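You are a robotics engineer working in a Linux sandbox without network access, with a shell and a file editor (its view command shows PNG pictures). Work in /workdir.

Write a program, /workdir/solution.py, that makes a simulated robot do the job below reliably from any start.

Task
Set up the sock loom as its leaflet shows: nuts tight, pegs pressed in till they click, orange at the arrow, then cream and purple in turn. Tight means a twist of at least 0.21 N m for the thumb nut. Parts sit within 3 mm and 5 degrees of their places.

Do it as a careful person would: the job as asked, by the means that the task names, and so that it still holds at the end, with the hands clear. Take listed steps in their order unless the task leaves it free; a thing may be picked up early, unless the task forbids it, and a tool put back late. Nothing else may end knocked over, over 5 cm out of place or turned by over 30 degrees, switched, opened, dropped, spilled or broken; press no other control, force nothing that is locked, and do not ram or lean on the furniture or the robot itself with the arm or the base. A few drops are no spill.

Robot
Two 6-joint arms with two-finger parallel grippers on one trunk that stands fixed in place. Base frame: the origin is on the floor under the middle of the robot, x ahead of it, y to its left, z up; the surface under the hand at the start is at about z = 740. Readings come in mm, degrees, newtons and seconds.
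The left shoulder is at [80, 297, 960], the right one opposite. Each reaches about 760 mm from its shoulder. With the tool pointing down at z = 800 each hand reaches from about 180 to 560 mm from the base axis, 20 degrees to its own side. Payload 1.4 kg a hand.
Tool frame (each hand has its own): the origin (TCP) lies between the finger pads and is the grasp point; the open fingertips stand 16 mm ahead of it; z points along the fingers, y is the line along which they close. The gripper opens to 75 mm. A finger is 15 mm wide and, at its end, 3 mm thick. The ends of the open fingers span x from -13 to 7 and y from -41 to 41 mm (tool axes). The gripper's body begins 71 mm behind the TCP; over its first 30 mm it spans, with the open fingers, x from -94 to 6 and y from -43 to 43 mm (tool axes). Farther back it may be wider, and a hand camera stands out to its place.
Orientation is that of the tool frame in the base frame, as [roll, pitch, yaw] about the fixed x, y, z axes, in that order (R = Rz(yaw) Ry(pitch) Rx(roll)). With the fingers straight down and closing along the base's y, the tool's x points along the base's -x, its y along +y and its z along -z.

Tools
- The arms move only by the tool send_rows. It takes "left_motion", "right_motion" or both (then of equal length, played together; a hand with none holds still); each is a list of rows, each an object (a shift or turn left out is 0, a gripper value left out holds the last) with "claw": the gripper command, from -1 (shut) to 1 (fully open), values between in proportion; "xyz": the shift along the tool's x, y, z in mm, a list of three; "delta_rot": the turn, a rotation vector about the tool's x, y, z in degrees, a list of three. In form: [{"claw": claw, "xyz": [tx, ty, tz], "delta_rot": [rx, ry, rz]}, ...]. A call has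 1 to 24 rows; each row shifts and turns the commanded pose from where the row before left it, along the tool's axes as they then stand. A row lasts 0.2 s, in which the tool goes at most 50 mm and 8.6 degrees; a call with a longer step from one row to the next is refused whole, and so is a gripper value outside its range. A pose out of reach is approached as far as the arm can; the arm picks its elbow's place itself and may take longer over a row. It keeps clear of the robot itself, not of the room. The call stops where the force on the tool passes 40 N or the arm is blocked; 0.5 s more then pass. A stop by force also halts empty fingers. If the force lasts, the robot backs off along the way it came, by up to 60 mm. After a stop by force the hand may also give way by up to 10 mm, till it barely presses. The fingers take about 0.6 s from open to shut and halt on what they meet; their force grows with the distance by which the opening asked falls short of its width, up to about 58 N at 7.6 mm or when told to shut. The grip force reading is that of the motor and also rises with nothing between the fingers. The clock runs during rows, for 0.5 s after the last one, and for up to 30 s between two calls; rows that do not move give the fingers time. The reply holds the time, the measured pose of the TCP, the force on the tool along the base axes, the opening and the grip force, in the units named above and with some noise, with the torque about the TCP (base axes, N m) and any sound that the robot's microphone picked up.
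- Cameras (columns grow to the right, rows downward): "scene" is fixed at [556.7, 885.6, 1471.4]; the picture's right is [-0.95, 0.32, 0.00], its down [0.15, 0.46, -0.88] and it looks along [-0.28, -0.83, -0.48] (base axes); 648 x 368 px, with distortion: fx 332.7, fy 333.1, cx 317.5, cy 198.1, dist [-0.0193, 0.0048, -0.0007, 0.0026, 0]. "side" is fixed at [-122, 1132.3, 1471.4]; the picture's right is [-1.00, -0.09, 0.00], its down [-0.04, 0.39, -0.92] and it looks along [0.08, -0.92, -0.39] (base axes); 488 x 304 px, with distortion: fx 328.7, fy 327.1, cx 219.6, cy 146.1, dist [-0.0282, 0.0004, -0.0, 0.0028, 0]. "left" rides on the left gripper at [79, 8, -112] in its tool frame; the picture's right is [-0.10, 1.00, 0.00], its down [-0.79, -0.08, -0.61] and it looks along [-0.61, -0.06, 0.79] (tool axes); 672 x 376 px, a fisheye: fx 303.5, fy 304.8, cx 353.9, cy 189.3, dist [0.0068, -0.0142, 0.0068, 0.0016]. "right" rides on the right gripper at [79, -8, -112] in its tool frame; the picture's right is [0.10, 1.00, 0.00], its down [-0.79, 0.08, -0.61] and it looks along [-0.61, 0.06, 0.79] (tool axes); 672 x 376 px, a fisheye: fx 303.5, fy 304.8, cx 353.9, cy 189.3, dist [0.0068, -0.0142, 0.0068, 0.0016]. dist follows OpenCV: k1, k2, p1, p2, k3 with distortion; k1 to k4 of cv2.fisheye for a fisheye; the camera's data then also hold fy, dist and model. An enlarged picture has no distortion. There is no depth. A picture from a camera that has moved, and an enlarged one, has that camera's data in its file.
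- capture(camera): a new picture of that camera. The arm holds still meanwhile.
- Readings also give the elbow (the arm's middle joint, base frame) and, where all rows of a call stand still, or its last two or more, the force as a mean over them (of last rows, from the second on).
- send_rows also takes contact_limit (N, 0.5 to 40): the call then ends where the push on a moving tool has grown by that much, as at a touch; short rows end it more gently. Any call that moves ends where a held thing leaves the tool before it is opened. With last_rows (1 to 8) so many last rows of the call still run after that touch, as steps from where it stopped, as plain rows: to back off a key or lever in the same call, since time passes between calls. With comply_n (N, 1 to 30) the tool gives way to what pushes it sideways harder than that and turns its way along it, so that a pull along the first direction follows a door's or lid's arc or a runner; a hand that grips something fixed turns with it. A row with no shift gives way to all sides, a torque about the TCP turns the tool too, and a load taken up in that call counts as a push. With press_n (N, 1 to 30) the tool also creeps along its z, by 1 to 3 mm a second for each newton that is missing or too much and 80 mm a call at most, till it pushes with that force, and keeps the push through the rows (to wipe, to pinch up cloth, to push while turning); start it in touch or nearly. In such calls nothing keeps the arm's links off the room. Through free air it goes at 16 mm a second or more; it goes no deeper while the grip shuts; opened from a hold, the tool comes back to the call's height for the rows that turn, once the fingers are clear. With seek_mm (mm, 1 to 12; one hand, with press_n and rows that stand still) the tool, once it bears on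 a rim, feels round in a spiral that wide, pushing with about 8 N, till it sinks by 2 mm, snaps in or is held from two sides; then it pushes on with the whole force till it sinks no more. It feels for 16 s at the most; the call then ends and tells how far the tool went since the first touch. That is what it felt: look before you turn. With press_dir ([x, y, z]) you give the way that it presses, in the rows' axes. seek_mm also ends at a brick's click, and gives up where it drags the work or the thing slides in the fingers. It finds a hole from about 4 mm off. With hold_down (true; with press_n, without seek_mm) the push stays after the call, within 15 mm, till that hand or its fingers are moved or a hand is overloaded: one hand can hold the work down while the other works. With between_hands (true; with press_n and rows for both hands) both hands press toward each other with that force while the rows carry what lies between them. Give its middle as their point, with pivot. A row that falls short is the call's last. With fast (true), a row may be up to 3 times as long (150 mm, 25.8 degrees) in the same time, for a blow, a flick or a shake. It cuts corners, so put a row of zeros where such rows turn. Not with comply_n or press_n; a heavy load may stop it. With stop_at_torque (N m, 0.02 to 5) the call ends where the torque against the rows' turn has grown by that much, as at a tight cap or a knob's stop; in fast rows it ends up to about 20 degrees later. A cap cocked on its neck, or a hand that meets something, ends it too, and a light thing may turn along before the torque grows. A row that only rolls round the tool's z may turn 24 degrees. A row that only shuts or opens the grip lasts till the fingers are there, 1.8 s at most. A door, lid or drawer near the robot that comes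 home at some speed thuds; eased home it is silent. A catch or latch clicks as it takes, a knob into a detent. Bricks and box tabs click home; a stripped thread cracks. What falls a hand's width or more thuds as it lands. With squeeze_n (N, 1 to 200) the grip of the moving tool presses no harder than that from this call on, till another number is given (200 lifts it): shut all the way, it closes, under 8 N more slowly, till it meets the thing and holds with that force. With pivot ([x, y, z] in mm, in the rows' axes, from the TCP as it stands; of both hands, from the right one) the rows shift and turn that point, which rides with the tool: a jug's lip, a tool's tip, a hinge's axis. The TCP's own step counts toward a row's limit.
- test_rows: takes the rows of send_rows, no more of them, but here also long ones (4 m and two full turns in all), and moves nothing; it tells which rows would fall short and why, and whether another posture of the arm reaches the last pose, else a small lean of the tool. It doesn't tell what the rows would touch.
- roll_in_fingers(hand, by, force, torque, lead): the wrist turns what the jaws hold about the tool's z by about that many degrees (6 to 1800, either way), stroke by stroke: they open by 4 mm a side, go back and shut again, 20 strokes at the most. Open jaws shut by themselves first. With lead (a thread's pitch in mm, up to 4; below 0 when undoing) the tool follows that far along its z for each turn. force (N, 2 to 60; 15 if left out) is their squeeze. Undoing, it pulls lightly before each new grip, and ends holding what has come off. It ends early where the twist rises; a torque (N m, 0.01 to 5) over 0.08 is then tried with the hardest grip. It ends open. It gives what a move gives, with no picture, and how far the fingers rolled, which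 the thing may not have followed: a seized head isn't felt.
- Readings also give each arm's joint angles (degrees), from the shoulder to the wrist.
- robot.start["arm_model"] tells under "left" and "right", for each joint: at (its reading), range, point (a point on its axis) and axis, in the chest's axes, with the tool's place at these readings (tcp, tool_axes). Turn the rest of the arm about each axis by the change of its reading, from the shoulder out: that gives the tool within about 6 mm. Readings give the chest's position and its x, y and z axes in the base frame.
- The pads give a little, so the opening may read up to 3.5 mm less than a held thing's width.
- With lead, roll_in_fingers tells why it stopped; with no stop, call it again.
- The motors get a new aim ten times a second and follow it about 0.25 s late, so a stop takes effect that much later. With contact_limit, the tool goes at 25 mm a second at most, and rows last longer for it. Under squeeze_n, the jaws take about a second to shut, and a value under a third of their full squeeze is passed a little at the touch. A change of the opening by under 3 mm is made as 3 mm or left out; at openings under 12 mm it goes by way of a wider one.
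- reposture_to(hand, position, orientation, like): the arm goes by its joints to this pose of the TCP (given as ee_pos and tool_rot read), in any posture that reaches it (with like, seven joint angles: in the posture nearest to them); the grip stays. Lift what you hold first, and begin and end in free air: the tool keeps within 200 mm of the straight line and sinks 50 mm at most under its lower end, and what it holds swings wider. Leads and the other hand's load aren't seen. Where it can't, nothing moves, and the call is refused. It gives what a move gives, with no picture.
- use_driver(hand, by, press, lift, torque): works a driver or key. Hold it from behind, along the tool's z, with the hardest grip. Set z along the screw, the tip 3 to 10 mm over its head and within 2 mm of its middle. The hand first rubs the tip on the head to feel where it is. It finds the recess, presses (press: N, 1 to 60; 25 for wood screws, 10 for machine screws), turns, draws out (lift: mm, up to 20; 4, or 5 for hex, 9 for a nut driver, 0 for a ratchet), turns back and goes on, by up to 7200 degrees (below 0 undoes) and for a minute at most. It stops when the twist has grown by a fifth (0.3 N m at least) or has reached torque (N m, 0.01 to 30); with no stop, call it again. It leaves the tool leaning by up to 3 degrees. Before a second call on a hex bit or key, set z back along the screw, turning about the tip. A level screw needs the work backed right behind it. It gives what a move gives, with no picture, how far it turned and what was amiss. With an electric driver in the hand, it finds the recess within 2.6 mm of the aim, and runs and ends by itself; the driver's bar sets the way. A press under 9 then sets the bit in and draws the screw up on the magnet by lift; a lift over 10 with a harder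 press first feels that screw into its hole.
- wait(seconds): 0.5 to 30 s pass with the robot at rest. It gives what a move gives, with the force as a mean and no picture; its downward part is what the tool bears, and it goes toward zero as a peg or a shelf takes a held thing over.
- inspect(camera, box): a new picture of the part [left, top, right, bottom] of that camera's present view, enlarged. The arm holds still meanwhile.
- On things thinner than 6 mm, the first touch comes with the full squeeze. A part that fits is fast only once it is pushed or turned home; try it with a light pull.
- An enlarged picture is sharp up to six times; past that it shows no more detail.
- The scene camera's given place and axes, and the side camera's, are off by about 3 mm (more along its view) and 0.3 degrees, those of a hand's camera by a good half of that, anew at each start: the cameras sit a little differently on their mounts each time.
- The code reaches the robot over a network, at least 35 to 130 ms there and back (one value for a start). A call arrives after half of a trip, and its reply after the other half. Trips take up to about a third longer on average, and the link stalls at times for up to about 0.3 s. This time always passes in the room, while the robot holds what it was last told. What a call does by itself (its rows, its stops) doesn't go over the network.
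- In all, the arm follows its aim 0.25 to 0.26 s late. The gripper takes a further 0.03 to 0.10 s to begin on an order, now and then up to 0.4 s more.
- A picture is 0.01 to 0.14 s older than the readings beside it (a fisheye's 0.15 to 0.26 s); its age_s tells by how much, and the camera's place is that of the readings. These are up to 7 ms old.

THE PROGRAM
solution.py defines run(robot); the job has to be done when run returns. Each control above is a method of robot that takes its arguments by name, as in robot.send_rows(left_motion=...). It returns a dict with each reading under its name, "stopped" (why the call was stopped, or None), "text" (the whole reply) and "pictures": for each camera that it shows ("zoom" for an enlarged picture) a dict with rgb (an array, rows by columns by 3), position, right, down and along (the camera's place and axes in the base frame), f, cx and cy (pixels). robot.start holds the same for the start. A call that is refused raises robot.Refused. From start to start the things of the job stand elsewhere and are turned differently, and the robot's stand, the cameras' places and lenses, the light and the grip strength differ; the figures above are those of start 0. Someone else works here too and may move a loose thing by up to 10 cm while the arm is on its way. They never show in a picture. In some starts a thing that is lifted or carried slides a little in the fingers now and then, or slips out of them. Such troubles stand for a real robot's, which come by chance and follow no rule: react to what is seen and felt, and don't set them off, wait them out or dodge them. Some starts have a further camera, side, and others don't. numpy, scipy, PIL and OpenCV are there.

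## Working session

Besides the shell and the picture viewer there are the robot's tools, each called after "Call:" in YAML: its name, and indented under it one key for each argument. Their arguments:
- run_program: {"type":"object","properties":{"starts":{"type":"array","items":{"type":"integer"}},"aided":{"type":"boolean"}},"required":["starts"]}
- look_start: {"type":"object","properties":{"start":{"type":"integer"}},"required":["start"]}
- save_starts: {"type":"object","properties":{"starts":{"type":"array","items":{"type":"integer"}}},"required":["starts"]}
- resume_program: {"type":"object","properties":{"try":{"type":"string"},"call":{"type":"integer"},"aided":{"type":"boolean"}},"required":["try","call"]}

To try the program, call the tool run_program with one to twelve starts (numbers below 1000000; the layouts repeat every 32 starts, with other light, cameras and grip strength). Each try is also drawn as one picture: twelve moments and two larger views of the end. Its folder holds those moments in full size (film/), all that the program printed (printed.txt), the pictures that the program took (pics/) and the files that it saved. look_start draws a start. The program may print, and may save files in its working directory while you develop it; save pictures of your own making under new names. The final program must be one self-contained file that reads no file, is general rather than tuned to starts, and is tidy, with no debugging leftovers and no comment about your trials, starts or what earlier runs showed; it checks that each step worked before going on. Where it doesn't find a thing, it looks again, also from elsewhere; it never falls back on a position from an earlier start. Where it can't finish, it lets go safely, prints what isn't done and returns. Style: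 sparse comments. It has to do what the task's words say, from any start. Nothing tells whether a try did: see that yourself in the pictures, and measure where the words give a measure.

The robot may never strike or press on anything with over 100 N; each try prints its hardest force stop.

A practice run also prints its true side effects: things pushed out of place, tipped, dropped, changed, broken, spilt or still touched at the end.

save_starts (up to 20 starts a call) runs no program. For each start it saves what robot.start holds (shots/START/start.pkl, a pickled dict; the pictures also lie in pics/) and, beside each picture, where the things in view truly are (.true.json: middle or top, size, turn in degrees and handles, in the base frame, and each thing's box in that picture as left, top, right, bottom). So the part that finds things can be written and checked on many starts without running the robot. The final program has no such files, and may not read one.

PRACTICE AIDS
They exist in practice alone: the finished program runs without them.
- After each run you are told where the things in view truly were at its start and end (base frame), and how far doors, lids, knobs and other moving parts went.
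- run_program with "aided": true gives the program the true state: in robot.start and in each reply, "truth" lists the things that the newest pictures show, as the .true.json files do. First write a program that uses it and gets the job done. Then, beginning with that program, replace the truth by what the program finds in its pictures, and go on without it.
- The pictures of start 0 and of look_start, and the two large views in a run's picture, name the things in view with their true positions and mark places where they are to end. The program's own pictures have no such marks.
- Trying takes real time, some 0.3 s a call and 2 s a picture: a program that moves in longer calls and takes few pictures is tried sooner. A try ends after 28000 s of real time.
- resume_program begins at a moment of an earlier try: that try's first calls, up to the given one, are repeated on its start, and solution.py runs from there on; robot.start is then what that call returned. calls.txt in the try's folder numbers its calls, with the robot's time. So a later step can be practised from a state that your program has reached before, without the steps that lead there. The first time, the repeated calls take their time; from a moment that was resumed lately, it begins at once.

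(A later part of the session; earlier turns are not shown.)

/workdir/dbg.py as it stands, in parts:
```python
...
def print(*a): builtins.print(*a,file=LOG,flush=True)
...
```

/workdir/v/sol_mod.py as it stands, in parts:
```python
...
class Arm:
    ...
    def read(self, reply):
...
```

Call:
run_program:
  starts: [0,3,6,8,9,12,5,10]

```text
start 0: the program ran to its end; ended at 2536 s after 1422 calls; force stops 0; side effects: none; picture: runs/026_start0/film.png
truly, at the start (base frame, mm): loom bridge middle [257.0, 87.0, 757.0], turned 77.0 degrees; loom bridge middle [305.0, -237.0, 757.0], turned -90.0 degrees; thumb nut middle [315.0, -50.0, 758.0], turned -90.0 degrees; thumb nut middle [299.0, -102.0, 758.0], turned 110.0 degrees; loom peg middle [375.0, 328.0, 754.0], turned 88.0 degrees; loom peg middle [421.0, -482.0, 758.0], turned 11.0 degrees; loom peg middle [309.0, 139.0, 758.0], turned -177.0 degrees; loom peg middle [290.0, -312.0, 758.0], turned 176.0 degrees; loom peg middle [340.0, 268.0, 758.0], turned 76.0 degrees; loom peg middle [310.0, -447.0, 758.0], turned -99.0 degrees; loom peg middle [352.0, 151.0, 758.0], turned 109.0 degrees; loom peg middle [338.0, -336.0, 758.0], turned -95.0 degrees; loom peg middle [431.0, 185.0, 779.0], turned -90.0 degrees; loom peg middle [431.0, -365.0, 779.0], turned -90.0 degrees; loom peg middle [459.0, 291.0, 758.0], turned 96.0 degrees; loom peg middle [460.0, -458.0, 758.0], turned 142.0 degrees
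truly, at the end (base frame, mm): loom bridge middle [440.0, 64.0, 765.0], turned 90.0 degrees; loom bridge middle [441.0, -242.0, 765.0], turned -89.0 degrees; thumb nut middle [441.0, -263.0, 778.0], turned -98.0 degrees; thumb nut middle [439.0, 83.0, 778.0], turned 102.0 degrees; loom peg middle [407.0, 0.0, 787.0], turned -25.0 degrees; loom peg middle [407.0, -90.0, 787.0], turned 35.0 degrees; loom peg middle [473.0, 0.0, 787.0], turned 159.0 degrees; loom peg middle [473.0, -150.0, 787.0], turned 173.0 degrees; loom peg middle [473.0, -120.0, 787.0], turned 99.0 degrees; loom peg middle [473.0, -30.0, 787.0], turned -132.0 degrees; loom peg middle [473.0, -180.0, 787.0], turned -178.0 degrees; loom peg middle [439.0, 29.0, 787.0], turned 133.0 degrees; loom peg middle [407.0, -60.0, 788.0], turned -31.0 degrees; loom peg middle [407.0, -150.0, 787.0], turned 40.0 degrees; loom peg middle [407.0, -120.0, 787.0], turned 115.0 degrees; loom peg middle [407.0, -30.0, 787.0], turned -111.0 degrees

start 3: the program ran to its end; ended at 6962 s after 3919 calls; force stops 1, the hardest at 40 N; side effects: none; picture: runs/026_start3/film.png
truly, at the start (base frame, mm): loom bridge middle [328.0, 120.0, 753.0], turned 93.0 degrees; loom bridge middle [411.0, -373.0, 757.0], turned 25.0 degrees; thumb nut middle [448.0, -139.0, 758.0], turned 80.0 degrees; thumb nut middle [446.0, -234.0, 758.0], turned -163.0 degrees; loom peg middle [523.0, 211.0, 758.0], turned 56.0 degrees; loom peg middle [506.0, -610.0, 753.0], turned -167.0 degrees; loom peg middle [395.0, 85.0, 779.0], turned -90.0 degrees; loom peg middle [410.0, -435.0, 758.0], turned -91.0 degrees; loom peg middle [450.0, 228.0, 754.0], turned 156.0 degrees; loom peg middle [415.0,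 -550.0, 758.0], turned -118.0 degrees; loom peg middle [463.0, 85.0, 779.0], turned -90.0 degrees; loom peg middle [463.0, -465.0, 779.0], turned -90.0 degrees; loom peg middle [481.0, 52.0, 758.0], turned -105.0 degrees; loom peg middle [551.0, -432.0, 758.0], turned -100.0 degrees; loom peg middle [557.0, 189.0, 758.0], turned -171.0 degrees; loom peg middle [565.0, -510.0, 779.0], turned -90.0 degrees
truly, at the end (base frame, mm): loom bridge middle [532.0, -94.0, 767.0], turned 87.0 degrees; loom bridge middle [514.0, -400.0, 776.0], turned -94.0 degrees; thumb nut middle [533.0, -74.0, 779.0], turned 95.0 degrees; thumb nut middle [513.0, -420.0, 790.0], turned -87.0 degrees; loom peg middle [495.0, -155.0, 791.0], turned -49.0 degrees; loom peg middle [509.0, -305.0, 773.0], turned -133.0 degrees; loom peg middle [492.0, -215.0, 793.0], turned -122.0 degrees; loom peg middle [411.0, -435.0, 758.0], turned -92.0 degrees; loom peg middle [488.0, -275.0, 795.0], turned 108.0 degrees; loom peg middle [438.0, -248.0, 759.0], turned 20.0 degrees; loom peg middle [485.0, -335.0, 797.0], turned -129.0 degrees; loom peg middle [510.0, -225.0, 758.0], turned -5.0 degrees; loom peg middle [551.0, -339.0, 796.0], turned -170.0 degrees; loom peg middle [416.0, -371.0, 758.0], turned -50.0 degrees; loom peg middle [554.0, -279.0, 794.0], turned -160.0 degrees; loom peg middle [490.0, -245.0, 794.0], turned -68.0 degrees

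start 6: the program ran to its end; ended at 2236 s after 1306 calls; force stops 0; side effects: none; picture: runs/026_start6/film.png
truly, at the start (base frame, mm): loom bridge middle [255.0, 62.0, 757.0], turned -90.0 degrees; loom bridge middle [501.0, -222.0, 757.0], turned -108.0 degrees; thumb nut middle [265.0, -50.0, 758.0], turned -90.0 degrees; thumb nut middle [252.0, -146.0, 758.0], turned -43.0 degrees; loom peg middle [361.0, 340.0, 747.0], turned 79.0 degrees; loom peg middle [382.0, -547.0, 747.0], turned -65.0 degrees; loom peg middle [210.0, 213.0, 758.0], turned -166.0 degrees; loom peg middle [245.0, -365.0, 779.0], turned -90.0 degrees; loom peg middle [287.0, 303.0, 758.0], turned -9.0 degrees; loom peg middle [241.0, -535.0, 747.0], turned 89.0 degrees; loom peg middle [313.0, 185.0, 779.0], turned -90.0 degrees; loom peg middle [306.0, -335.0, 758.0], turned -90.0 degrees; loom peg middle [381.0, 185.0, 779.0], turned -90.0 degrees; loom peg middle [381.0, -365.0, 779.0], turned -90.0 degrees; loom peg middle [466.0, 296.0, 758.0], turned -105.0 degrees; loom peg middle [430.0, -483.0, 758.0], turned -112.0 degrees
truly, at the end (base frame, mm): loom bridge middle [390.0, 64.0, 765.0], turned 90.0 degrees; loom bridge middle [389.0, -243.0, 765.0], turned -90.0 degrees; thumb nut middle [389.0, 83.0, 778.0], turned -99.0 degrees; thumb nut middle [390.0, -263.0, 778.0], turned -53.0 degrees; loom peg middle [356.0, 0.0, 787.0], turned 91.0 degrees; loom peg middle [382.0, -547.0, 747.0], turned -65.0 degrees; loom peg middle [210.0, 213.0, 758.0], turned -166.0 degrees; loom peg middle [245.0, -365.0, 779.0], turned -90.0 degrees; loom peg middle [422.0, 0.0, 787.0], turned 127.0 degrees; loom peg middle [241.0, -535.0, 747.0], turned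 89.0 degrees; loom peg middle [422.0, -120.0, 787.0], turned 131.0 degrees; loom peg middle [306.0, -335.0, 758.0], turned -90.0 degrees; loom peg middle [356.0, -60.0, 787.0], turned -100.0 degrees; loom peg middle [381.0, -365.0, 779.0], turned -90.0 degrees; loom peg middle [422.0, -60.0, 787.0], turned -60.0 degrees; loom peg middle [430.0, -483.0, 758.0], turned -112.0 degrees

start 8: the program ran to its end; ended at 2744 s after 1575 calls; force stops 0; side effects: none; picture: runs/026_start8/film.png
truly, at the start (base frame, mm): loom bridge middle [367.0, 70.0, 757.0], turned 166.0 degrees; loom bridge middle [382.0, -234.0, 757.0], turned 37.0 degrees; thumb nut middle [398.0, -24.0, 758.0], turned 42.0 degrees; thumb nut middle [406.0, -109.0, 758.0], turned -60.0 degrees; loom peg middle [523.0, 337.0, 747.0], turned 80.0 degrees; loom peg middle [472.0, -454.0, 758.0], turned -139.0 degrees; loom peg middle [445.0, 150.0, 758.0], turned -84.0 degrees; loom peg middle [430.0, -325.0, 758.0], turned 128.0 degrees; loom peg middle [353.0, 242.0, 758.0], turned 152.0 degrees; loom peg middle [376.0, -490.0, 758.0], turned 110.0 degrees; loom peg middle [463.0, 185.0, 779.0], turned -90.0 degrees; loom peg middle [463.0, -365.0, 779.0], turned -90.0 degrees; loom peg middle [543.0, 154.0, 758.0], turned -94.0 degrees; loom peg middle [531.0, -365.0, 779.0], turned -90.0 degrees; loom peg middle [547.0, 288.0, 758.0], turned 167.0 degrees; loom peg middle [616.0, -452.0, 758.0], turned -132.0 degrees
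truly, at the end (base frame, mm): loom bridge middle [539.0, 64.0, 765.0], turned 90.0 degrees; loom bridge middle [540.0, -242.0, 765.0], turned -90.0 degrees; thumb nut middle [539.0, 84.0, 778.0], turned 4.0 degrees; thumb nut middle [539.0, -262.0, 778.0], turned -164.0 degrees; loom peg middle [506.0, 1.0, 788.0], turned 15.0 degrees; loom peg middle [472.0, -454.0, 758.0], turned -139.0 degrees; loom peg middle [506.0, -179.0, 787.0], turned 0.0 degrees; loom peg middle [430.0, -325.0, 758.0], turned 128.0 degrees; loom peg middle [572.0, 1.0, 788.0], turned 134.0 degrees; loom peg middle [376.0, -490.0, 758.0], turned 110.0 degrees; loom peg middle [506.0, -59.0, 787.0], turned -24.0 degrees; loom peg middle [463.0, -365.0, 779.0], turned -90.0 degrees; loom peg middle [571.0, -119.0, 788.0], turned -116.0 degrees; loom peg middle [531.0, -365.0, 779.0], turned -90.0 degrees; loom peg middle [506.0, -119.0, 787.0], turned 121.0 degrees; loom peg middle [616.0, -452.0, 758.0], turned -132.0 degrees

start 9: the program ran to its end; ended at 933 s after 567 calls; force stops 0; side effects: sl bridge0 is still touched; picture: runs/026_start9/film.png
truly, at the start (base frame, mm): loom bridge middle [386.0, 120.0, 756.0], turned -104.0 degrees; loom bridge middle [684.0, -95.0, 757.0], turned -93.0 degrees; thumb nut middle [460.0, 50.0, 758.0], turned -54.0 degrees; thumb nut middle [432.0, -39.0, 758.0], turned -171.0 degrees; loom peg middle [581.0, 323.0, 758.0], turned -145.0 degrees; loom peg middle [547.0, -360.0, 779.0], turned -90.0 degrees; loom peg middle [482.0, 182.0, 758.0], turned 27.0 degrees; loom peg middle [445.0, -315.0, 779.0], turned -90.0 degrees; loom peg middle [459.0, 327.0, 758.0], turned 151.0 degrees; loom peg middle [487.0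, -392.0, 758.0], turned -99.0 degrees; loom peg middle [520.0, 189.0, 758.0], turned 151.0 degrees; loom peg middle [513.0, -315.0, 779.0], turned -90.0 degrees; loom peg middle [578.0, 193.0, 758.0], turned 142.0 degrees; loom peg middle [560.0, -275.0, 758.0], turned -141.0 degrees; loom peg middle [642.0, 312.0, 758.0], turned -87.0 degrees; loom peg middle [563.0, -424.0, 758.0], turned 126.0 degrees
truly, at the end (base frame, mm): loom bridge middle [295.0, 408.0, 1010.0], turned 29.0 degrees; loom bridge middle [684.0, -95.0, 757.0], turned -93.0 degrees; thumb nut middle [460.0, 50.0, 758.0], turned -54.0 degrees; thumb nut middle [432.0, -39.0, 758.0], turned -171.0 degrees; loom peg middle [581.0, 323.0, 758.0], turned -145.0 degrees; loom peg middle [547.0, -360.0, 779.0], turned -90.0 degrees; loom peg middle [483.0, 182.0, 758.0], turned 27.0 degrees; loom peg middle [445.0, -315.0, 779.0], turned -90.0 degrees; loom peg middle [459.0, 327.0, 758.0], turned 151.0 degrees; loom peg middle [487.0, -392.0, 758.0], turned -99.0 degrees; loom peg middle [516.0, 191.0, 758.0], turned 150.0 degrees; loom peg middle [513.0, -315.0, 779.0], turned -90.0 degrees; loom peg middle [578.0, 193.0, 758.0], turned 142.0 degrees; loom peg middle [559.0, -276.0, 758.0], turned -130.0 degrees; loom peg middle [642.0, 312.0, 758.0], turned -87.0 degrees; loom peg middle [563.0, -424.0, 758.0], turned 126.0 degrees

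start 12: the program ran to its end; ended at 3151 s after 1754 calls; force stops 1, the hardest at 40 N; side effects: none; picture: runs/026_start12/film.png
truly, at the start (base frame, mm): loom bridge middle [277.0, -54.0, 757.0], turned 39.0 degrees; loom bridge middle [541.0, -261.0, 757.0], turned 95.0 degrees; thumb nut middle [347.0, -214.0, 758.0], turned -89.0 degrees; thumb nut middle [301.0, -234.0, 758.0], turned -78.0 degrees; loom peg middle [387.0, 112.0, 758.0], turned 100.0 degrees; loom peg middle [383.0, -607.0, 758.0], turned -132.0 degrees; loom peg middle [264.0, 53.0, 758.0], turned -176.0 degrees; loom peg middle [290.0, -479.0, 758.0], turned -114.0 degrees; loom peg middle [324.0, 134.0, 758.0], turned -137.0 degrees; loom peg middle [308.0, -597.0, 758.0], turned 80.0 degrees; loom peg middle [444.0, -20.0, 762.0], turned 6.0 degrees; loom peg middle [363.0, -515.0, 779.0], turned -90.0 degrees; loom peg middle [477.0, -4.0, 758.0], turned -120.0 degrees; loom peg middle [456.0, -476.0, 758.0], turned 107.0 degrees; loom peg middle [471.0, 112.0, 758.0], turned 89.0 degrees; loom peg middle [458.0, -630.0, 758.0], turned -116.0 degrees
truly, at the end (base frame, mm): loom bridge middle [439.0, -393.0, 765.0], turned -90.0 degrees; loom bridge middle [440.0, -86.0, 765.0], turned 90.0 degrees; thumb nut middle [440.0, -66.0, 778.0], turned -38.0 degrees; thumb nut middle [439.0, -412.0, 778.0], turned -86.0 degrees; loom peg middle [407.0, -149.0, 787.0], turned 9.0 degrees; loom peg middle [407.0, -179.0, 787.0], turned 17.0 degrees; loom peg middle [406.0, -329.0, 787.0], turned 130.0 degrees; loom peg middle [473.0, -299.0, 787.0], turned -166.0 degrees; loom peg middle [407.0, -269.0, 787.0], turned 20.0 degrees; loom peg middle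 [407.0, -239.0, 787.0], turned 175.0 degrees; loom peg middle [473.0, -149.0, 787.0], turned 66.0 degrees; loom peg middle [440.0, -120.0, 787.0], turned 71.0 degrees; loom peg middle [472.0, -329.0, 787.0], turned 161.0 degrees; loom peg middle [473.0, -179.0, 787.0], turned -178.0 degrees; loom peg middle [407.0, -209.0, 787.0], turned -175.0 degrees; loom peg middle [407.0, -299.0, 788.0], turned -15.0 degrees

start 5: the program ran to its end; ended at 6586 s after 3995 calls; force stops 0; side effects: sl frame tipped; sl frame on the floor; sl nut0 on the floor; sl nut1 on the floor; sl peg1 on the floor; sl peg3 on the floor; picture: runs/026_start5/film.png
truly, at the start (base frame, mm): loom bridge middle [380.0, 75.0, 757.0], turned -168.0 degrees; loom bridge middle [405.0, -188.0, 757.0], turned -90.0 degrees; thumb nut middle [415.0, 0.0, 758.0], turned -90.0 degrees; thumb nut middle [415.0, -80.0, 758.0], turned -90.0 degrees; loom peg middle [447.0, 321.0, 758.0], turned -124.0 degrees; loom peg middle [496.0, -440.0, 758.0], turned -104.0 degrees; loom peg middle [432.0, 196.0, 758.0], turned -121.0 degrees; loom peg middle [428.0, -278.0, 758.0], turned -107.0 degrees; loom peg middle [416.0, 317.0, 758.0], turned -115.0 degrees; loom peg middle [430.0, -462.0, 747.0], turned -90.0 degrees; loom peg middle [509.0, 200.0, 758.0], turned -84.0 degrees; loom peg middle [463.0, -315.0, 779.0], turned -90.0 degrees; loom peg middle [576.0, 195.0, 758.0], turned 62.0 degrees; loom peg middle [531.0, -315.0, 779.0], turned -90.0 degrees; loom peg middle [565.0, 280.0, 779.0], turned -90.0 degrees; loom peg middle [589.0, -459.0, 753.0], turned -55.0 degrees
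truly, at the end (base frame, mm): loom bridge middle [58.0, -290.0, 51.0], turned 54.0 degrees; loom bridge middle [-123.0, -537.0, 51.0], turned -126.0 degrees; thumb nut middle [70.0, -274.0, 38.0], turned 157.0 degrees; thumb nut middle [-133.0, -554.0, 37.0], turned 119.0 degrees; loom peg middle [49.0, -360.0, 31.0], turned 68.0 degrees; loom peg middle [496.0, -440.0, 759.0], turned -105.0 degrees; loom peg middle [-4.0, -322.0, 26.0], turned -23.0 degrees; loom peg middle [444.0, -277.0, 759.0], turned 74.0 degrees; loom peg middle [-109.0, -468.0, 26.0], turned 105.0 degrees; loom peg middle [430.0, -462.0, 747.0], turned -90.0 degrees; loom peg middle [-20.0, -455.0, 26.0], turned -170.0 degrees; loom peg middle [463.0, -315.0, 779.0], turned -75.0 degrees; loom peg middle [532.0, -315.0, 779.0], turned -90.0 degrees; loom peg middle [13.0, -409.0, 30.0], turned -100.0 degrees; loom peg middle [589.0, -464.0, 752.0], turned -50.0 degrees; loom peg middle [387.0, -66.0, 759.0], turned -135.0 degrees

start 10: the program ran to its end; ended at 3322 s after 1932 calls; force stops 0; side effects: sl peg6 on the floor; picture: runs/026_start10/film.png
truly, at the start (base frame, mm): loom bridge middle [327.0, 61.0, 757.0], turned -1.0 degrees; loom bridge middle [603.0, -248.0, 757.0], turned 113.0 degrees; thumb nut middle [365.0, -50.0, 758.0], turned -90.0 degrees; thumb nut middle [341.0, -116.0, 758.0], turned -7.0 degrees; loom peg middle [463.0, 264.0, 758.0], turned 103.0 degrees; loom peg middle [392.0, -446.0, 758.0], turned -110.0 degrees; loom peg middle [307.0, 158.0, 758.0], turned -29.0 degrees; loom peg middle [364.0, -328.0, 758.0], turned -112.0 degrees; loom peg middle [314.0, 246.0, 758.0], turned 164.0 degrees; loom peg middle [309.0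, -405.0, 758.0], turned -25.0 degrees; loom peg middle [413.0, 185.0, 779.0], turned -90.0 degrees; loom peg middle [421.0, -292.0, 758.0], turned 6.0 degrees; loom peg middle [501.0, 156.0, 758.0], turned 92.0 degrees; loom peg middle [448.0, -324.0, 758.0], turned -64.0 degrees; loom peg middle [497.0, 312.0, 758.0], turned 75.0 degrees; loom peg middle [502.0, -480.0, 758.0], turned 98.0 degrees
truly, at the end (base frame, mm): loom bridge middle [489.0, -243.0, 765.0], turned -90.0 degrees; loom bridge middle [490.0, 63.0, 765.0], turned 90.0 degrees; thumb nut middle [489.0, -263.0, 778.0], turned 22.0 degrees; thumb nut middle [489.0, 83.0, 778.0], turned -22.0 degrees; loom peg middle [456.0, 0.0, 787.0], turned 162.0 degrees; loom peg middle [456.0, -30.0, 787.0], turned -163.0 degrees; loom peg middle [456.0, -180.0, 787.0], turned 2.0 degrees; loom peg middle [456.0, -150.0, 787.0], turned 6.0 degrees; loom peg middle [456.0, -120.0, 787.0], turned 38.0 degrees; loom peg middle [114.0, -423.0, 8.0], turned -3.0 degrees; loom peg middle [456.0, -60.0, 787.0], turned -26.0 degrees; loom peg middle [489.0, -209.0, 787.0], turned -149.0 degrees; loom peg middle [522.0, -60.0, 787.0], turned -168.0 degrees; loom peg middle [522.0, -150.0, 787.0], turned -147.0 degrees; loom peg middle [522.0, 0.0, 787.0], turned -17.0 degrees; loom peg middle [456.0, -90.0, 787.0], turned 29.0 degrees
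```

```bash
cd /workdir
for s in 0 3 6 8 9 12 5 10; do echo "== $s: $(wc -l < runs/026_start$s/log.txt) $(grep END runs/026_start$s/log.txt)"; tail -1 runs/026_start$s/log.txt; grep Trouble runs/026_start$s/log.txt | sort | uniq -c | sort -rn; done
```

```text
== 0: 254 END t2536 open {'brown': 0, 'brass': 0, 'orange': 0, 'purple': 0, 'cream': 0} tight 2 fails 4 cpu 167 MB 267
END t2536 open {'brown': 0, 'brass': 0, 'orange': 0, 'purple': 0, 'cream': 0} tight 2 fails 4 cpu 167 MB 267
      3 Trouble: the fingers do not get down
      1 Trouble: the cream peg is not where it was
== 3: 696 END t6962 open {'brown': 0, 'brass': 0, 'orange': 0, 'purple': 0, 'cream': 7} tight 2 fails 60 cpu 816 MB 290
END t6962 open {'brown': 0, 'brass': 0, 'orange': 0, 'purple': 0, 'cream': 7} tight 2 fails 60 cpu 816 MB 290
     17 Trouble: the fingers do not get down
     15 Trouble: the peg is not to be made out in the fingers
     12 Trouble: the fingers did not shut on the cream peg
      9 Trouble: no bridge can be taken
      7 Trouble: the arm fell short of its aim
      3 Trouble: the peg does not go in
      2 Trouble: the cream peg is not where it was
      1 Trouble: the pose is out of reach
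      1 Trouble: the cream peg is not to be made out in the fingers
      1 Trouble: stopped in row 9 (right hand): the held thing left the tool; the commanded pose is now the measured one
      1 Trouble: stopped in row 2 (right hand): the force on the tool passed its limit at 40 N (the readings are from after the stop); the commanded pose is now the measured one
== 6: 216 END t2236 open {'brown': 0, 'brass': 0, 'orange': 0, 'purple': 2, 'cream': 8} tight 2 fails 7 cpu 250 MB 350
END t2236 open {'brown': 0, 'brass': 0, 'orange': 0, 'purple': 2, 'cream': 8} tight 2 fails 7 cpu 250 MB 350
     36 Trouble: no purple peg can be taken
      2 Trouble: the fingers do not get down
      1 Trouble: the purple peg is not where it was
      1 Trouble: the purple peg cannot be taken as planned
      1 Trouble: the peg is not to be made out in the fingers
      1 Trouble: the bridge does not go between the rails
      1 Trouble: stopped in row 3 (left hand): the arm was blocked; the commanded pose is now the measured one
== 8: 233 END t2744 open {'brown': 0, 'brass': 0, 'orange': 0, 'purple': 1, 'cream': 8} tight 2 fails 9 cpu 251 MB 402
END t2744 open {'brown': 0, 'brass': 0, 'orange': 0, 'purple': 1, 'cream': 8} tight 2 fails 9 cpu 251 MB 402
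      3 Trouble: the purple peg is not where it was
      3 Trouble: the fingers do not get down
      1 Trouble: the thumb nut is not where it was
      1 Trouble: the purple peg cannot be taken as planned
      1 Trouble: the bridge does not go onto the stud
== 9: 88 END t933 open {'brown': 2, 'brass': 2, 'orange': 1, 'purple': 7, 'cream': 8} tight 0 fails 10 cpu 173 MB 378
END t933 open {'brown': 2, 'brass': 2, 'orange': 1, 'purple': 7, 'cream': 8} tight 0 fails 10 cpu 173 MB 378
     13 Trouble: no bridge can be taken
      4 Trouble: the bridge does not go between the rails
      2 Trouble: the fingers do not get down
      1 Trouble: the fingers did not shut on the bridge
      1 Trouble: the bridge cannot be brought to a stud
      1 Trouble: stopped in row 6 (left hand): the held thing left the tool; the commanded pose is now the measured one
      1 Trouble: stopped in row 4 (left hand): the held thing left the tool; the commanded pose is now the measured one
== 12: 290 END t3151 open {'brown': 0, 'brass': 0, 'orange': 0, 'purple': 0, 'cream': 0} tight 2 fails 3 cpu 241 MB 287
END t3151 open {'brown': 0, 'brass': 0, 'orange': 0, 'purple': 0, 'cream': 0} tight 2 fails 3 cpu 241 MB 287
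      1 Trouble: the fingers do not get down
      1 Trouble: the cream peg is not where it was
      1 Trouble: stopped in row 3 (right hand): the force on the tool passed its limit at 40 N (the readings are from after the stop); the commanded pose is now the measured one
== 5: 790 END t6586 open {'brown': 0, 'brass': 0, 'orange': 0, 'purple': 1, 'cream': 8} tight 2 fails 22 cpu 573 MB 358
END t6586 open {'brown': 0, 'brass': 0, 'orange': 0, 'purple': 1, 'cream': 8} tight 2 fails 22 cpu 573 MB 358
     10 Trouble: the fingers do not get down
      5 Trouble: the peg does not go in
      3 Trouble: the purple peg is not where it was
      3 Trouble: no purple peg can be taken
      2 Trouble: the fingers did not shut on the purple peg
      1 Trouble: the peg is not to be made out in the fingers
      1 Trouble: the bridge does not go onto the stud
== 10: 327 END t3322 open {'brown': 0, 'brass': 0, 'orange': 0, 'purple': 0, 'cream': 1} tight 2 fails 5 cpu 325 MB 386
END t3322 open {'brown': 0, 'brass': 0, 'orange': 0, 'purple': 0, 'cream': 1} tight 2 fails 5 cpu 325 MB 386
      2 Trouble: the pose is out of reach
      2 Trouble: the cream peg is not where it was
      1 Trouble: the purple peg is not where it was
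      1 Trouble: the fingers do not get down
      1 Trouble: stopped in row 6 (right hand): the held thing left the tool; the commanded pose is now the measured one
```

```bash
cd /workdir && cut -c1-150 runs/026_start0/log.txt | head -130
```

```text
t67 survey {'brown': 1, 'brass': 2, 'orange': 0, 'purple': 0, 'cream': 8, None: 8} v16
t103 survey {'brown': 2, 'brass': 2, 'orange': 1, 'purple': 7, 'cream': 8, None: 0} v23
t103 PICK right brown [-130.6 -147.9  760.9] h91 e-2 s0.83 yaw 91 lean 8 side 7 open 60 tw 0 cost 0.0  v23
   got w 42.6 p [-7.4 -0.6  7.3] replanned yaw 90 lean 9 side 0
      measure 0.97 p [-7.9  0.1  7.6] v24
      measure 0.96 p [-8.   0.1  7.5] v26
   on stud yaw 91 lean 10 side 1 t153
t153 PICK left brown [-181.7  176.4  758.5] h-103 e-0 s0.92 yaw -103 lean 10 side -13 open 51 tw 0 cost 10.8  v27
   got w 42.6 p [-7.7  0.4  7.4] replanned yaw -103 lean 10 side -0
      measure 0.98 p [-8.   0.1  7.3] v29
      measure 0.96 p [-8.1 -0.   7.3] v31
   on stud yaw -91 lean 10 side -1 t210
t210 PICK left brass [-140.5  -13.1  760.3] h2 e6 s0.90 yaw -88 lean 25 side 6 open 45 tw 0 cost 0.0  v32
   got w 26.9 p [-1.  -0.   5.7] 
      measure 0.95 p [-2.2 -0.   5.1] v33
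      measure 0.94 p [-2.2 -0.   5.2] v35
   on stud yaw -89 lean 25 side 1 t251
t251 tighten [  0. 173. 785.]
   tight left yaw 77 lean -0 side 0 40 [0.07, 0.05, 0.12, 0.05, 0.08, 0.04, 0.08, 0.08, 0.07, 0.05, 0.05, 0.08, 0.31, 0.47]
t494 PICK right brass [-125.    39.7  759. ] h-0 e-0 s0.92 yaw -60 lean 10 side -0 open 45 tw 0 cost 0.0  v37
   got w 27.2 p [-0.8  0.6  5.1] 
      measure 0.93 p [-0.3  0.2  4.8] v38
      measure 0.95 p [-0.3  0.2  4.9] v40
   on stud yaw -59 lean 10 side 0 t555
t555 tighten [   0. -173.  785.]
   tight right yaw 95 lean 0 side 1 45 [0.12, 0.06, 0.1, 0.13, 0.09, 0.09, 0.09, 0.25, 0.29, 0.19, 0.33, 0.35, 0.41, 0.49]
t811 PICK left orange [-65.1 418.4 753.5] h-47 e-21 s0.84 yaw 133 lean -41 side -0 open 27 tw 0 cost 7.2 head v42
Trouble: the fingers do not get down
   recover t833 [-78.2 437.  758.5] w 26.6 v43
t844 PICK left orange [-63.6 419.5 753. ] h-52 e-19 s0.72 yaw -52 lean 54 side 0 open 27 tw 0 cost 7.4 head v45
   got w 13.4 p [ 2.2  0.6 12.1] b -54.8 side 0.6 
   swipe to 15.0 from -55
      wall [-46.5 325.7 809.1] yaw -90 lean -10 side 0 gain 67 n 15
      measure 0.97 p [-0.3 -0.1 11.7] b 15.8 side 6.9 v47
      measure 0.99 p [-0.3 -0.1 11.7] b 15.8 side 7.0 v49
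      measure 0.87 p [ 0.  -0.1 11.9] b 14.6 side 6.7 v50
   enter [-33.   90.1] yaw -41 q2 82 [0. 0.] seen [ 3.  -1.  -0.1] miss
      measure 0.99 p [-0.4 -0.1 11.7] b 16.0 side 7.1 v52
      measure 0.89 p [ 0.1 -0.1 12. ] b 14.2 side 6.7 v53
   enter [-33.   90.1] yaw -41 q2 82 [-0.9  0.5] seen [ 1.6 -0.2 -3.1] IN
      ! t927 heard: snap
   press F 16 depth -10.0 SNAP ()
t933 PICK left purple STAND [ -9. 275. 779.] h-180 e90 s0.84 yaw -105 lean 20 side 0 open 23 tw 0 cost 1.3 head v54
   got w 13.4 p [0.  0.3 8.7] b 20.2 side 0.0 
      measure 0.95 p [0.4 0.  8.9] b 19.5 side 0.5 v56
      measure 0.83 p [0.4 0.  8.9] b 19.9 side 0.5 v57
   enter [-33.   30.2] yaw -46 q2 72 [0. 0.] seen [ 0.5 -0.2 -1.3] miss
      measure 0.94 p [ 0.4 -0.   8.9] b 19.3 side 0.7 v59
      measure 0.87 p [0.5 0.  9. ] b 18.5 side 0.3 v60
   enter [-33.   30.1] yaw -46 q2 72 [-0.2  0.1] seen [ 1.5 -0.3 -3. ] IN
      ! t987 heard: snap
   press F 12 depth -8.2 SNAP ()
t993 PICK left purple [-130.8  228.3  757.7] h92 e-1 s0.69 yaw -88 lean -11 side -0 open 27 tw 0 cost 7.9 head v61
   got w 13.4 p [-1.3  1.3 11.3] b 79.7 side -0.3 
   swipe to 25.0 from 80
      wall [-134.8  269.1  807. ] yaw -90 lean 40 side 0 gain -55 n 12
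      measure 0.97 p [-2.1 -0.1 11.5] b 81.3 side -0.5 v63
   swipe to 25.0 from 81
      wall [-133.5  269.8  806.7] yaw -90 lean 40 side 0 gain -56 n 13
      measure 0.98 p [-1.6 -0.  10.4] b 22.4 side -0.8 v65
      measure 0.98 p [-1.6 -0.1 10.5] b 22.3 side -0.6 v67
      measure 0.92 p [-1.3  0.  10.7] b 20.3 side -1.0 v68
   enter [33.2 90. ] yaw -36 q2 74 [0. 0.] seen [ 2.  -0.2 -3.7] IN
      ! t1076 heard: snap
   press F 12 depth -10.6 SNAP ()
t1082 PICK left purple [ 19.1 380.3 757.9] h-174 e-2 s0.72 yaw 6 lean -2 side -0 open 27 tw 0 cost 10.4 head v69
   got w 13.4 p [-2.4 -0.2 10.8] b 89.7 side -0.0 
   swipe to 30.0 from 90
      wall [ 10.1 273.7 803.1] yaw -90 lean 50 side 0 gain -60 n 13
      measure 0.97 p [-2.8 -0.2  9.1] b 26.9 side 0.8 v71
      measure 0.90 p [-1.9 -0.2  9.7] b 24.5 side 0.6 v73
      measure 0.82 p [-2.6 -0.2  9.2] b 26.3 side 0.8 v74
   enter [-33. -30.] yaw -51 q2 63 [0. 0.] seen [-0.2 -0.9 -1.2] miss
      measure 0.89 p [-2.1 -0.2  9.6] b 24.8 side 0.8 v76
      measure 0.89 p [-2.6  0.   9.3] b 26.0 side 0.2 v77
   enter [-33. -30.] yaw -51 q2 63 [0.1 0.5] seen [ 1.9 -0.2 -3.2] IN
      ! t1162 heard: snap
   press F 12 depth -10.2 SNAP ()
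t1168 PICK right purple [ 69.  235.2 757.8] h13 e-1 s0.73 yaw 13 lean 51 side 0 open 20 tw 0 cost 9.6 head v78
   got w 13.4 p [ 2.   0.1 11.5] b -40.9 side 0.0 
   swipe to 10.0 from -41
      wall [-45.4  31.  819.6] yaw 0 lean 0 side 0 gain 51 n 12
      measure 0.95 p [ 1.7  0.1 11.3] b 5.1 side 6.9 v80
      measure 0.98 p [ 0.8  0.  10.8] b 6.8 side 7.0 v82
      measure 0.85 p [ 1.3 -0.1 11.1] b 5.1 side 7.1 v83
   enter [-33. -90.] yaw 20 q2 105 [0. 0.] seen [ 1.5  0.1 -4.5] IN
      ! t1232 heard: snap
   press F 12 depth -9.2 SNAP ()
t1238 PICK left purple [102.2 396.3 758. ] h-139 e-1 s0.75 yaw 41 lean 9 side -10 open 27 tw 0 cost 16.8 head v84
   got w 13.7 p [-0.8  0.3 13.4] b 99.6 side 0.8 
   swipe to 30.0 from 100
      wall [ 57.3 276.5 804.5] yaw -90 lean 55 side 0 gain -67 n 15
      measure 0.93 p [-1.4 -0.3 12.6] b 30.8 side -6.1 v86
      measure 0.95 p [-1.5  0.1 12.6] b 31.0 side -6.5 v88
      measure 0.88 p [-1.2  0.  12.8] b 29.3 side -6.7 v89
   enter [32.8 30.2] yaw -41 q2 75 [0. 0.] seen [ 3.4 -0.1 -3.7] miss
      measure 0.96 p [-1.5 -0.  12.6] b 30.5 side -6.4 v91
      measure 0.86 p [-1.2 -0.  12.8] b 28.7 side -6.7 v92
   enter [32.9 30. ] yaw -41 q2 74 [-0.9  0. ] seen [ 3.3  0.  -4. ] miss
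      measure 0.96 p [-1.5 -0.  12.6] b 30.3 side -6.5 v94
      measure 0.90 p [-1.3  0.  12.7] b 29.5 side -7.1 v95
   enter [33. 30.] yaw -41 q2 74 [-1.4  0. ] seen [-1.1  0.  -1.5] miss
      measure 0.93 p [-0.5 -0.2 13.2] b 27.2 side -6.6 v97
      measure 0.90 p [-1.5 -0.  12.6] b 30.9 side -6.9 v98
   enter [32.9 30.1] yaw -41 q2 67 [-0.8  0.6] seen [-0.7 -1.4 -1.6] miss
      measure 0.96 p [-1.7 -0.  12.4] b 31.3 side -6.7 v100
      measure 0.85 p [-1.5  0.  12.6] b 30.5 side -7.2 v101
   enter [33. 30.] yaw -41 q2 76 [-0.2  0.8] seen [ 3.1 -0.1 -3.8] IN
      ! t1371 heard: snap
   press F 12 depth -10.2 SNAP ()
t1378 CARRY left purple [-100.   357.6  757.6] h166 e-1 s0.72 yaw -14 lean 14 side -0 open 19 tw 0 cost 0.4  v102
Trouble: the fingers do not get down
   recover t1398 [-108.7  359.9  768.3] w 18.8 v103
t1413 CARRY left purple [-99.5 358.2 758.1] h167 e-2 s0.80 yaw 77 lean 10 side 2 open 67 tw 0 cost 0.9  v106
   got w 51.0 p [  0.1 -20.2  11.2] b -78.1 side 89.1 
   laid yaw -140 lean 20 side -0 [-100.1   57.3  799.1]
t1459 PICK right purple [-111.6   46.7  758.2] h-50 e-2 s0.84 yaw 130 lean -7 side -0 open 27 tw 0 cost 6.9 head v109
   got w 13.4 p [ 1.4 -0.3 10.8] b 85.5 side -1.4 
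   swipe to 10.0 from 85
      wall [-37.9 -61.9 814.6] yaw 0 lean 40 side 0 gain -67 n 15
      measure 0.98 p [ 3.4  0.3 10.6] b 10.7 side -6.2 v111
      measure 0.96 p [ 3.6  0.3 10.7] b 10.5 side -6.3 v113
      measure 0.80 p [ 3.9 -0.  10.9] b 9.8 side -6.1 v114
   enter [ 32.9 -30. ] yaw 24 q2 82 [0. 0.] seen [ 1.8 -0.1 -3.1] IN
      ! t1535 heard: snap
   press F 16 depth -10.3 SNAP ()
t1541 CARRY left purple [-87.5 240.9 757.9] h-161 e-1 s0.63 yaw -71 lean 25 side -1 open 59 tw 0 cost 5.9  v115
   got w 10.1 p [-17.4   0.1  27.3] b 125.2 side 0.4 replanned yaw 19 lean 34 side -0
   laid yaw -80 lean 35 side -1 [-106.6  -69.2  799. ]
t1603 PICK right purple [-102.7  -81.1  759.9] h99 e-0 s0.51 yaw -81 lean -10 side -0 open 27 tw 0 cost 6.7 head v121
```

View /workdir/runs/026_start0/film.png

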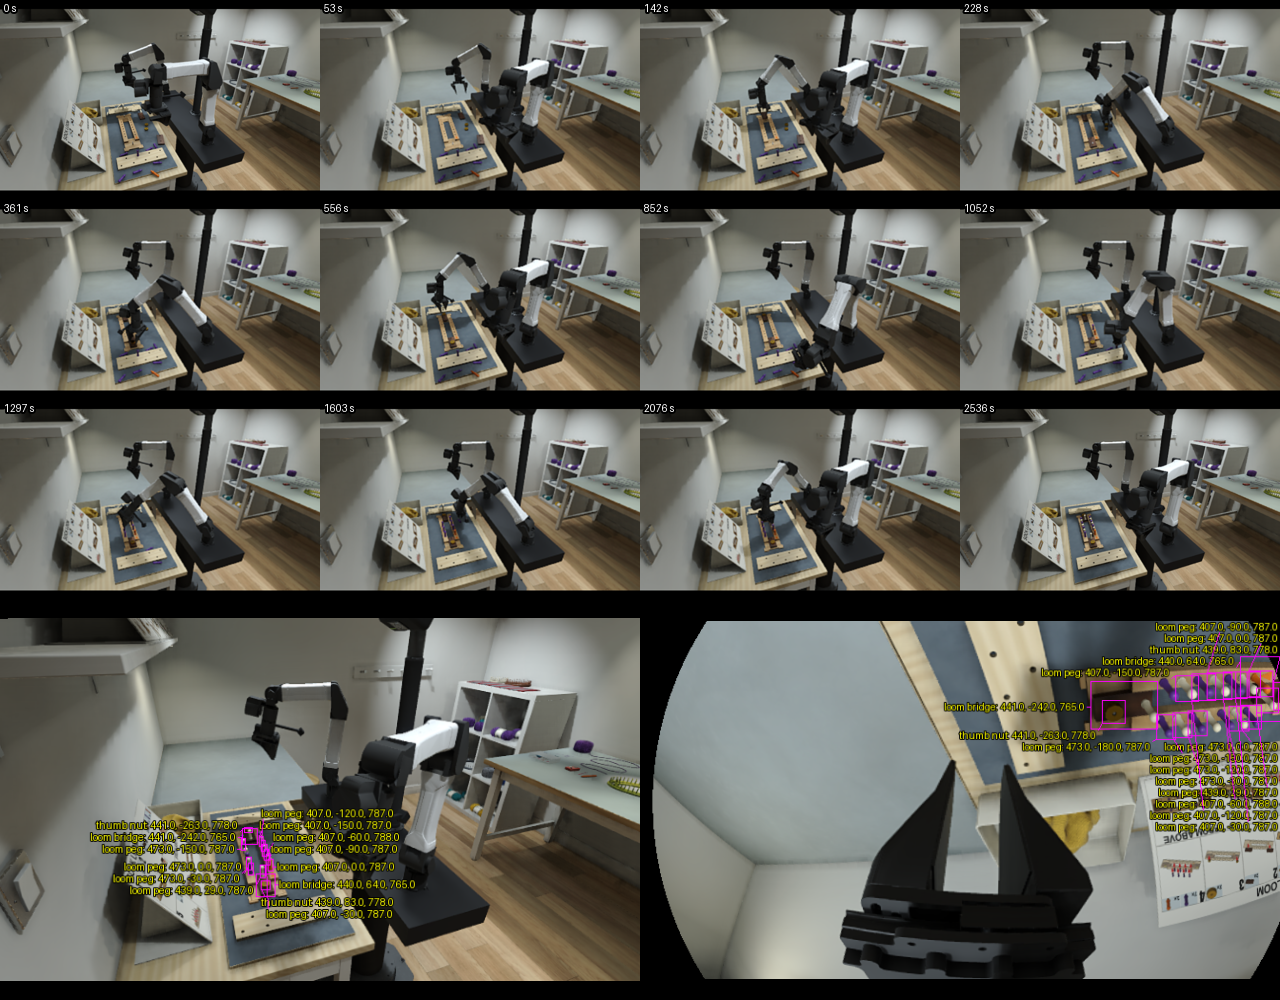

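```bash
cd /workdir && cat > lg.py <<'E'
import sys,re
# compact log: lg.py RUN [from_t] [to_t]
L=open('/workdir/runs/%s/log.txt'%sys.argv[1]).read().split('\n'); a=float(sys.argv[2]) if len(sys.argv)>2 else 0; b=float(sys.argv[3]) if len(sys.argv)>3 else 1e9
t=0; out=[]
for l in L:
    m=re.match(r't(\d+) ',l)
    if m: t=int(m.group(1))
    if not a<=t<=b: continue
    l=re.sub(r'\s+',' ',l.strip()).replace('[ ','[')
    m=re.match(r'measure (\S+) p \[(.*?)\]( b (\S+) side (\S+))? (v\d+)',l)
    if m: out[-1]+=' m%s%s'%(m.group(1)[1:],'(%s,%s)%s'%(m.group(4).split('.')[0],m.group(5).split('.')[0],m.group(6)) if m.group(3) else m.group(6)); continue
    if l.startswith('! t') and 'snap' in l: continue
    if l.startswith('wall') or l.startswith('got') or l.startswith('recover') or l.startswith('laid') or l.startswith('on stud'): out[-1]+=' | '+l; continue
    if out and out[-1].startswith(l[:30]) and l.startswith('Trouble'): out[-1]+='+'; continue
    out.append(l.replace('the commanded pose is now the measured one',''))
print('\n'.join(out))
E
python3 lg.py 026_start0 1600
```

```text
t1603 PICK right purple [-102.7 -81.1 759.9] h99 e-0 s0.51 yaw -81 lean -10 side -0 open 27 tw 0 cost 6.7 head v121 | got w 13.4 p [-2.3 -0.3 11.4] b 80.1 side -0.5
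swipe to 10.0 from 80 | wall [-40.4 -61.9 813.5] yaw 0 lean 35 side 0 gain -67 n 15 m.98(6,-6)v123 m.97(5,-6)v125 m.80(4,-7)v126
enter [32.9 -90. ] yaw 17 q2 85 [0. 0.] seen [2.4 -0.5 -2.8] IN
press F 31 depth -6.8 STUCK ()
t1683 PICK right purple STAND [32.9 -90. 790. ] h-180 e90 s0.50 yaw -75 lean 10 side 0 open 23 tw 0 cost 0.0 head v127 | got w 13.4 p [0. -0.6 9.5] b 9.9 side -0.3
press F 12 depth -10.7 SNAP ()
t1712 PICK right cream STAND [-9. -275. 779.] h-180 e90 s0.68 yaw -105 lean 10 side 0 open 23 tw 0 cost 0.0 head v128 | got w 13.4 p [0.3 1. 8.5] b 10.1 side -0.1 m.99(9,-2)v130 m.84(7,-2)v131
enter [-33. -60.] yaw 24 q2 106 [0. 0.] seen [2.2 0.2 -4.5] IN
press F 12 depth -8.6 SNAP ()
t1760 PICK right cream [-149.7 -222. 758.3] h-93 e-2 s0.82 yaw 87 lean -12 side -0 open 27 tw 0 cost 6.7 head v132 | got w 13.4 p [-2.4 -0.9 10.6] b 79.3 side 0.1
swipe to 10.0 from 79 | wall [-84.8 -321.9 804.8] yaw -90 lean 35 side 0 gain -66 n 15 m.98(25,-5)v134 m.98(26,-5)v136 m.78(27,-6)v137
enter [33. -60.] yaw 20 q2 112 [0. 0.] seen [-15. -0.2 -10.4] miss m.86(30,-6)v139 m.64(30,-6)v140
enter [33. -60.] yaw 20 q2 117 [0.9 0.2] seen [-15.2 2.3 -9.5] miss m.98(27,-6)v142 m.78(26,-6)v143
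enter [33. -60.] yaw 8 q2 114 [1.4 -1. ] seen [2.5 0.2 -3.9] IN
press F 12 depth -8.7 SNAP ()
t1880 PICK right cream [19.8 -368.3 758.1] h51 e-2 s0.85 yaw 51 lean 32 side 0 open 27 tw 0 cost 7.0 head v144
Trouble: the fingers do not get down | recover t1898 [1.1 -385.6 767.8] w 27.2 v145
t1914 PICK right cream [78.6 -382. 757.8] h-19 e-1 s0.86 yaw -19 lean 31 side 0 open 27 tw 0 cost 7.0 head v148 | got w 13.4 p [1.5 -0.3 11.9] b -60.1 side -0.1
swipe to 15.0 from -60 | wall [57.4 -325.4 808.5] yaw 90 lean -15 side 0 gain 67 n 15 m.84(4,4)v150 m.98(4,4)v152 m.80(3,5)v153
enter [-33.2 -0.2] yaw 20 q2 89 [0. 0.] seen [0.1 -0.2 -9.8] IN
press F 16 depth -9.6 LOOSE ()
comes_free True v155 m.98(5,5)v157 m.81(4,5)v158
enter [0. -119.] yaw 14 q2 96 [0. 0.] seen [0.9 0.3 -3.7] IN
press F 16 depth -9.7 SNAP (0,)
t2017 PICK right cream [-16.8 -390.3 758.3] h-64 e-2 s0.82 yaw -64 lean 32 side 0 open 27 tw 0 cost 7.0 head v159 | got w 13.4 p [0.8 0.4 11.9] b -60.1 side 0.4
swipe to 10.0 from -60 | wall [-37.6 -326.1 808.7] yaw 90 lean -15 side 0 gain 67 n 15 m.87(0,-0)v161 m.98(1,-0)v163 m.76(2,-0)v164
enter [-33.3 -0.2] yaw 20 q2 85 [0. 0.] seen [1. 0.1 -2.5] IN
press F 16 depth -8.7 SNAP ()
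t2086 PICK right cream [20.3 -366.9 757.8] h50 e-1 s0.83 yaw -130 lean -11 side -0 open 27 tw 0 cost 6.8 head v165 | got w 13.4 p [-1.4 0.3 11.4] b 79.9 side 0.1
swipe to 10.0 from 80 | wall [9.5 -322.2 806. ] yaw -90 lean 35 side 0 gain -67 n 15 m.95(8,-8)v167 m.93(8,-8)v169 m.67(8,-8)v170
enter [-33.1 59.9] yaw 51 q2 80 [0. 0.] seen [1. 0.1 -3.4] IN
press F 16 depth -9.9 SNAP ()
t2153 PICK right cream [-131.7 -357. 757.7] h170 e-1 s0.74 yaw -10 lean -16 side -0 open 20 tw 0 cost 7.8 head v171 | got w 13.4 p [-2.1 0.8 11.5] b 74.7 side 0.1
swipe to 15.0 from 75 | wall [-110.4 -322.8 806.2] yaw -90 lean 35 side 0 gain -60 n 13 m.98(18,3)v173 m.96(19,4)v175 m.69(19,4)v176
enter [32.9 60.1] yaw 34 q2 82 [0. 0.] seen [1. -0.4 -3.3] IN
press F 16 depth -9.4 SNAP ()
t2224 CARRY right cream [124.7 -267.4 757.8] h80 e-1 s0.87 yaw -10 lean 25 side 1 open 59 tw 0 cost 3.9 v177
Trouble: the cream peg is not where it was | recover t2230 [120.5 -274.1 798.5] w 59.1 v178
t2247 CARRY right cream [124.7 -267.9 758.1] h80 e-1 s0.81 yaw -10 lean 45 side 1 open 59 tw 0 cost 8.7 v181 | got w 51.0 p [7. -20.3 7.8] b 172.5 side 89.5 | laid yaw 60 lean 20 side 0 [-127.5 83. 803.5]
t2289 PICK right cream [-131.4 76.1 758.3] h152 e-2 s0.81 yaw 152 lean 22 side 0 open 27 tw 0 cost 8.0 head v184 | got w 13.4 p [1.4 -0.4 11. ] b -70.1 side -0.5
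swipe to 15.0 from -70 | wall [-35.8 -61.8 815.8] yaw 0 lean -15 side 0 gain 77 n 17 m.96(-4,-7)v186
swipe to 15.0 from -4 | wall [-61.1 -39.1 818.1] yaw 0 lean 20 side 0 gain 19 n 5 m.00(13,-7)v188 m.00(13,-7)v190 m.84(13,-7)v191
enter [33. 0.] yaw 28 q2 82 [0. 0.] seen [2.6 0.3 0.5] miss m.99(13,-7)v193 m.73(8,-7)v194
enter [33.7 -0.3] yaw 28 q2 82 [-0.8 -0.2] seen [3. 1. -2.7] miss m.99(13,-7)v196 m.71(8,-7)v197
enter [33. 0.] yaw 28 q2 82 [-1.4 -0.6] seen [2.8 0.3 -2.6] IN
press F 12 depth -8.7 SNAP ()
t2409 CARRY right cream [-103.1 -246.2 758. ] h174 e-1 s0.79 yaw 84 lean 10 side 1 open 59 tw 0 cost 3.1 v198 | got w 51.0 p [2.9 -19.6 10.2] b -136.3 side 89.9 | laid yaw 100 lean 19 side 0 [-151.3 105.6 801.7]
t2451 PICK right cream [-153.6 122.7 758.4] h-169 e-2 s0.78 yaw 11 lean -7 side -0 open 27 tw 0 cost 7.5 head v201 | got w 13.7 p [-1.4 0.6 10.7] b 84.9 side -0.5
swipe to 20.0 from 85 | wall [-35.4 123.2 813.3] yaw 90 lean 40 side 0 gain -65 n 14 m.95(13,1)v203 m.96(13,1)v205 m.76(13,0)v206
enter [0.2 120.1] yaw 42 q2 66 [0. 0.] seen [1.7 -0.1 -4.1] IN
press F 12 depth -9.6 SNAP ()
t2529 review v209
The loom is set up.
END t2536 open {'brown': 0, 'brass': 0, 'orange': 0, 'purple': 0, 'cream': 0} tight 2 fails 4 cpu 167 MB 267
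```

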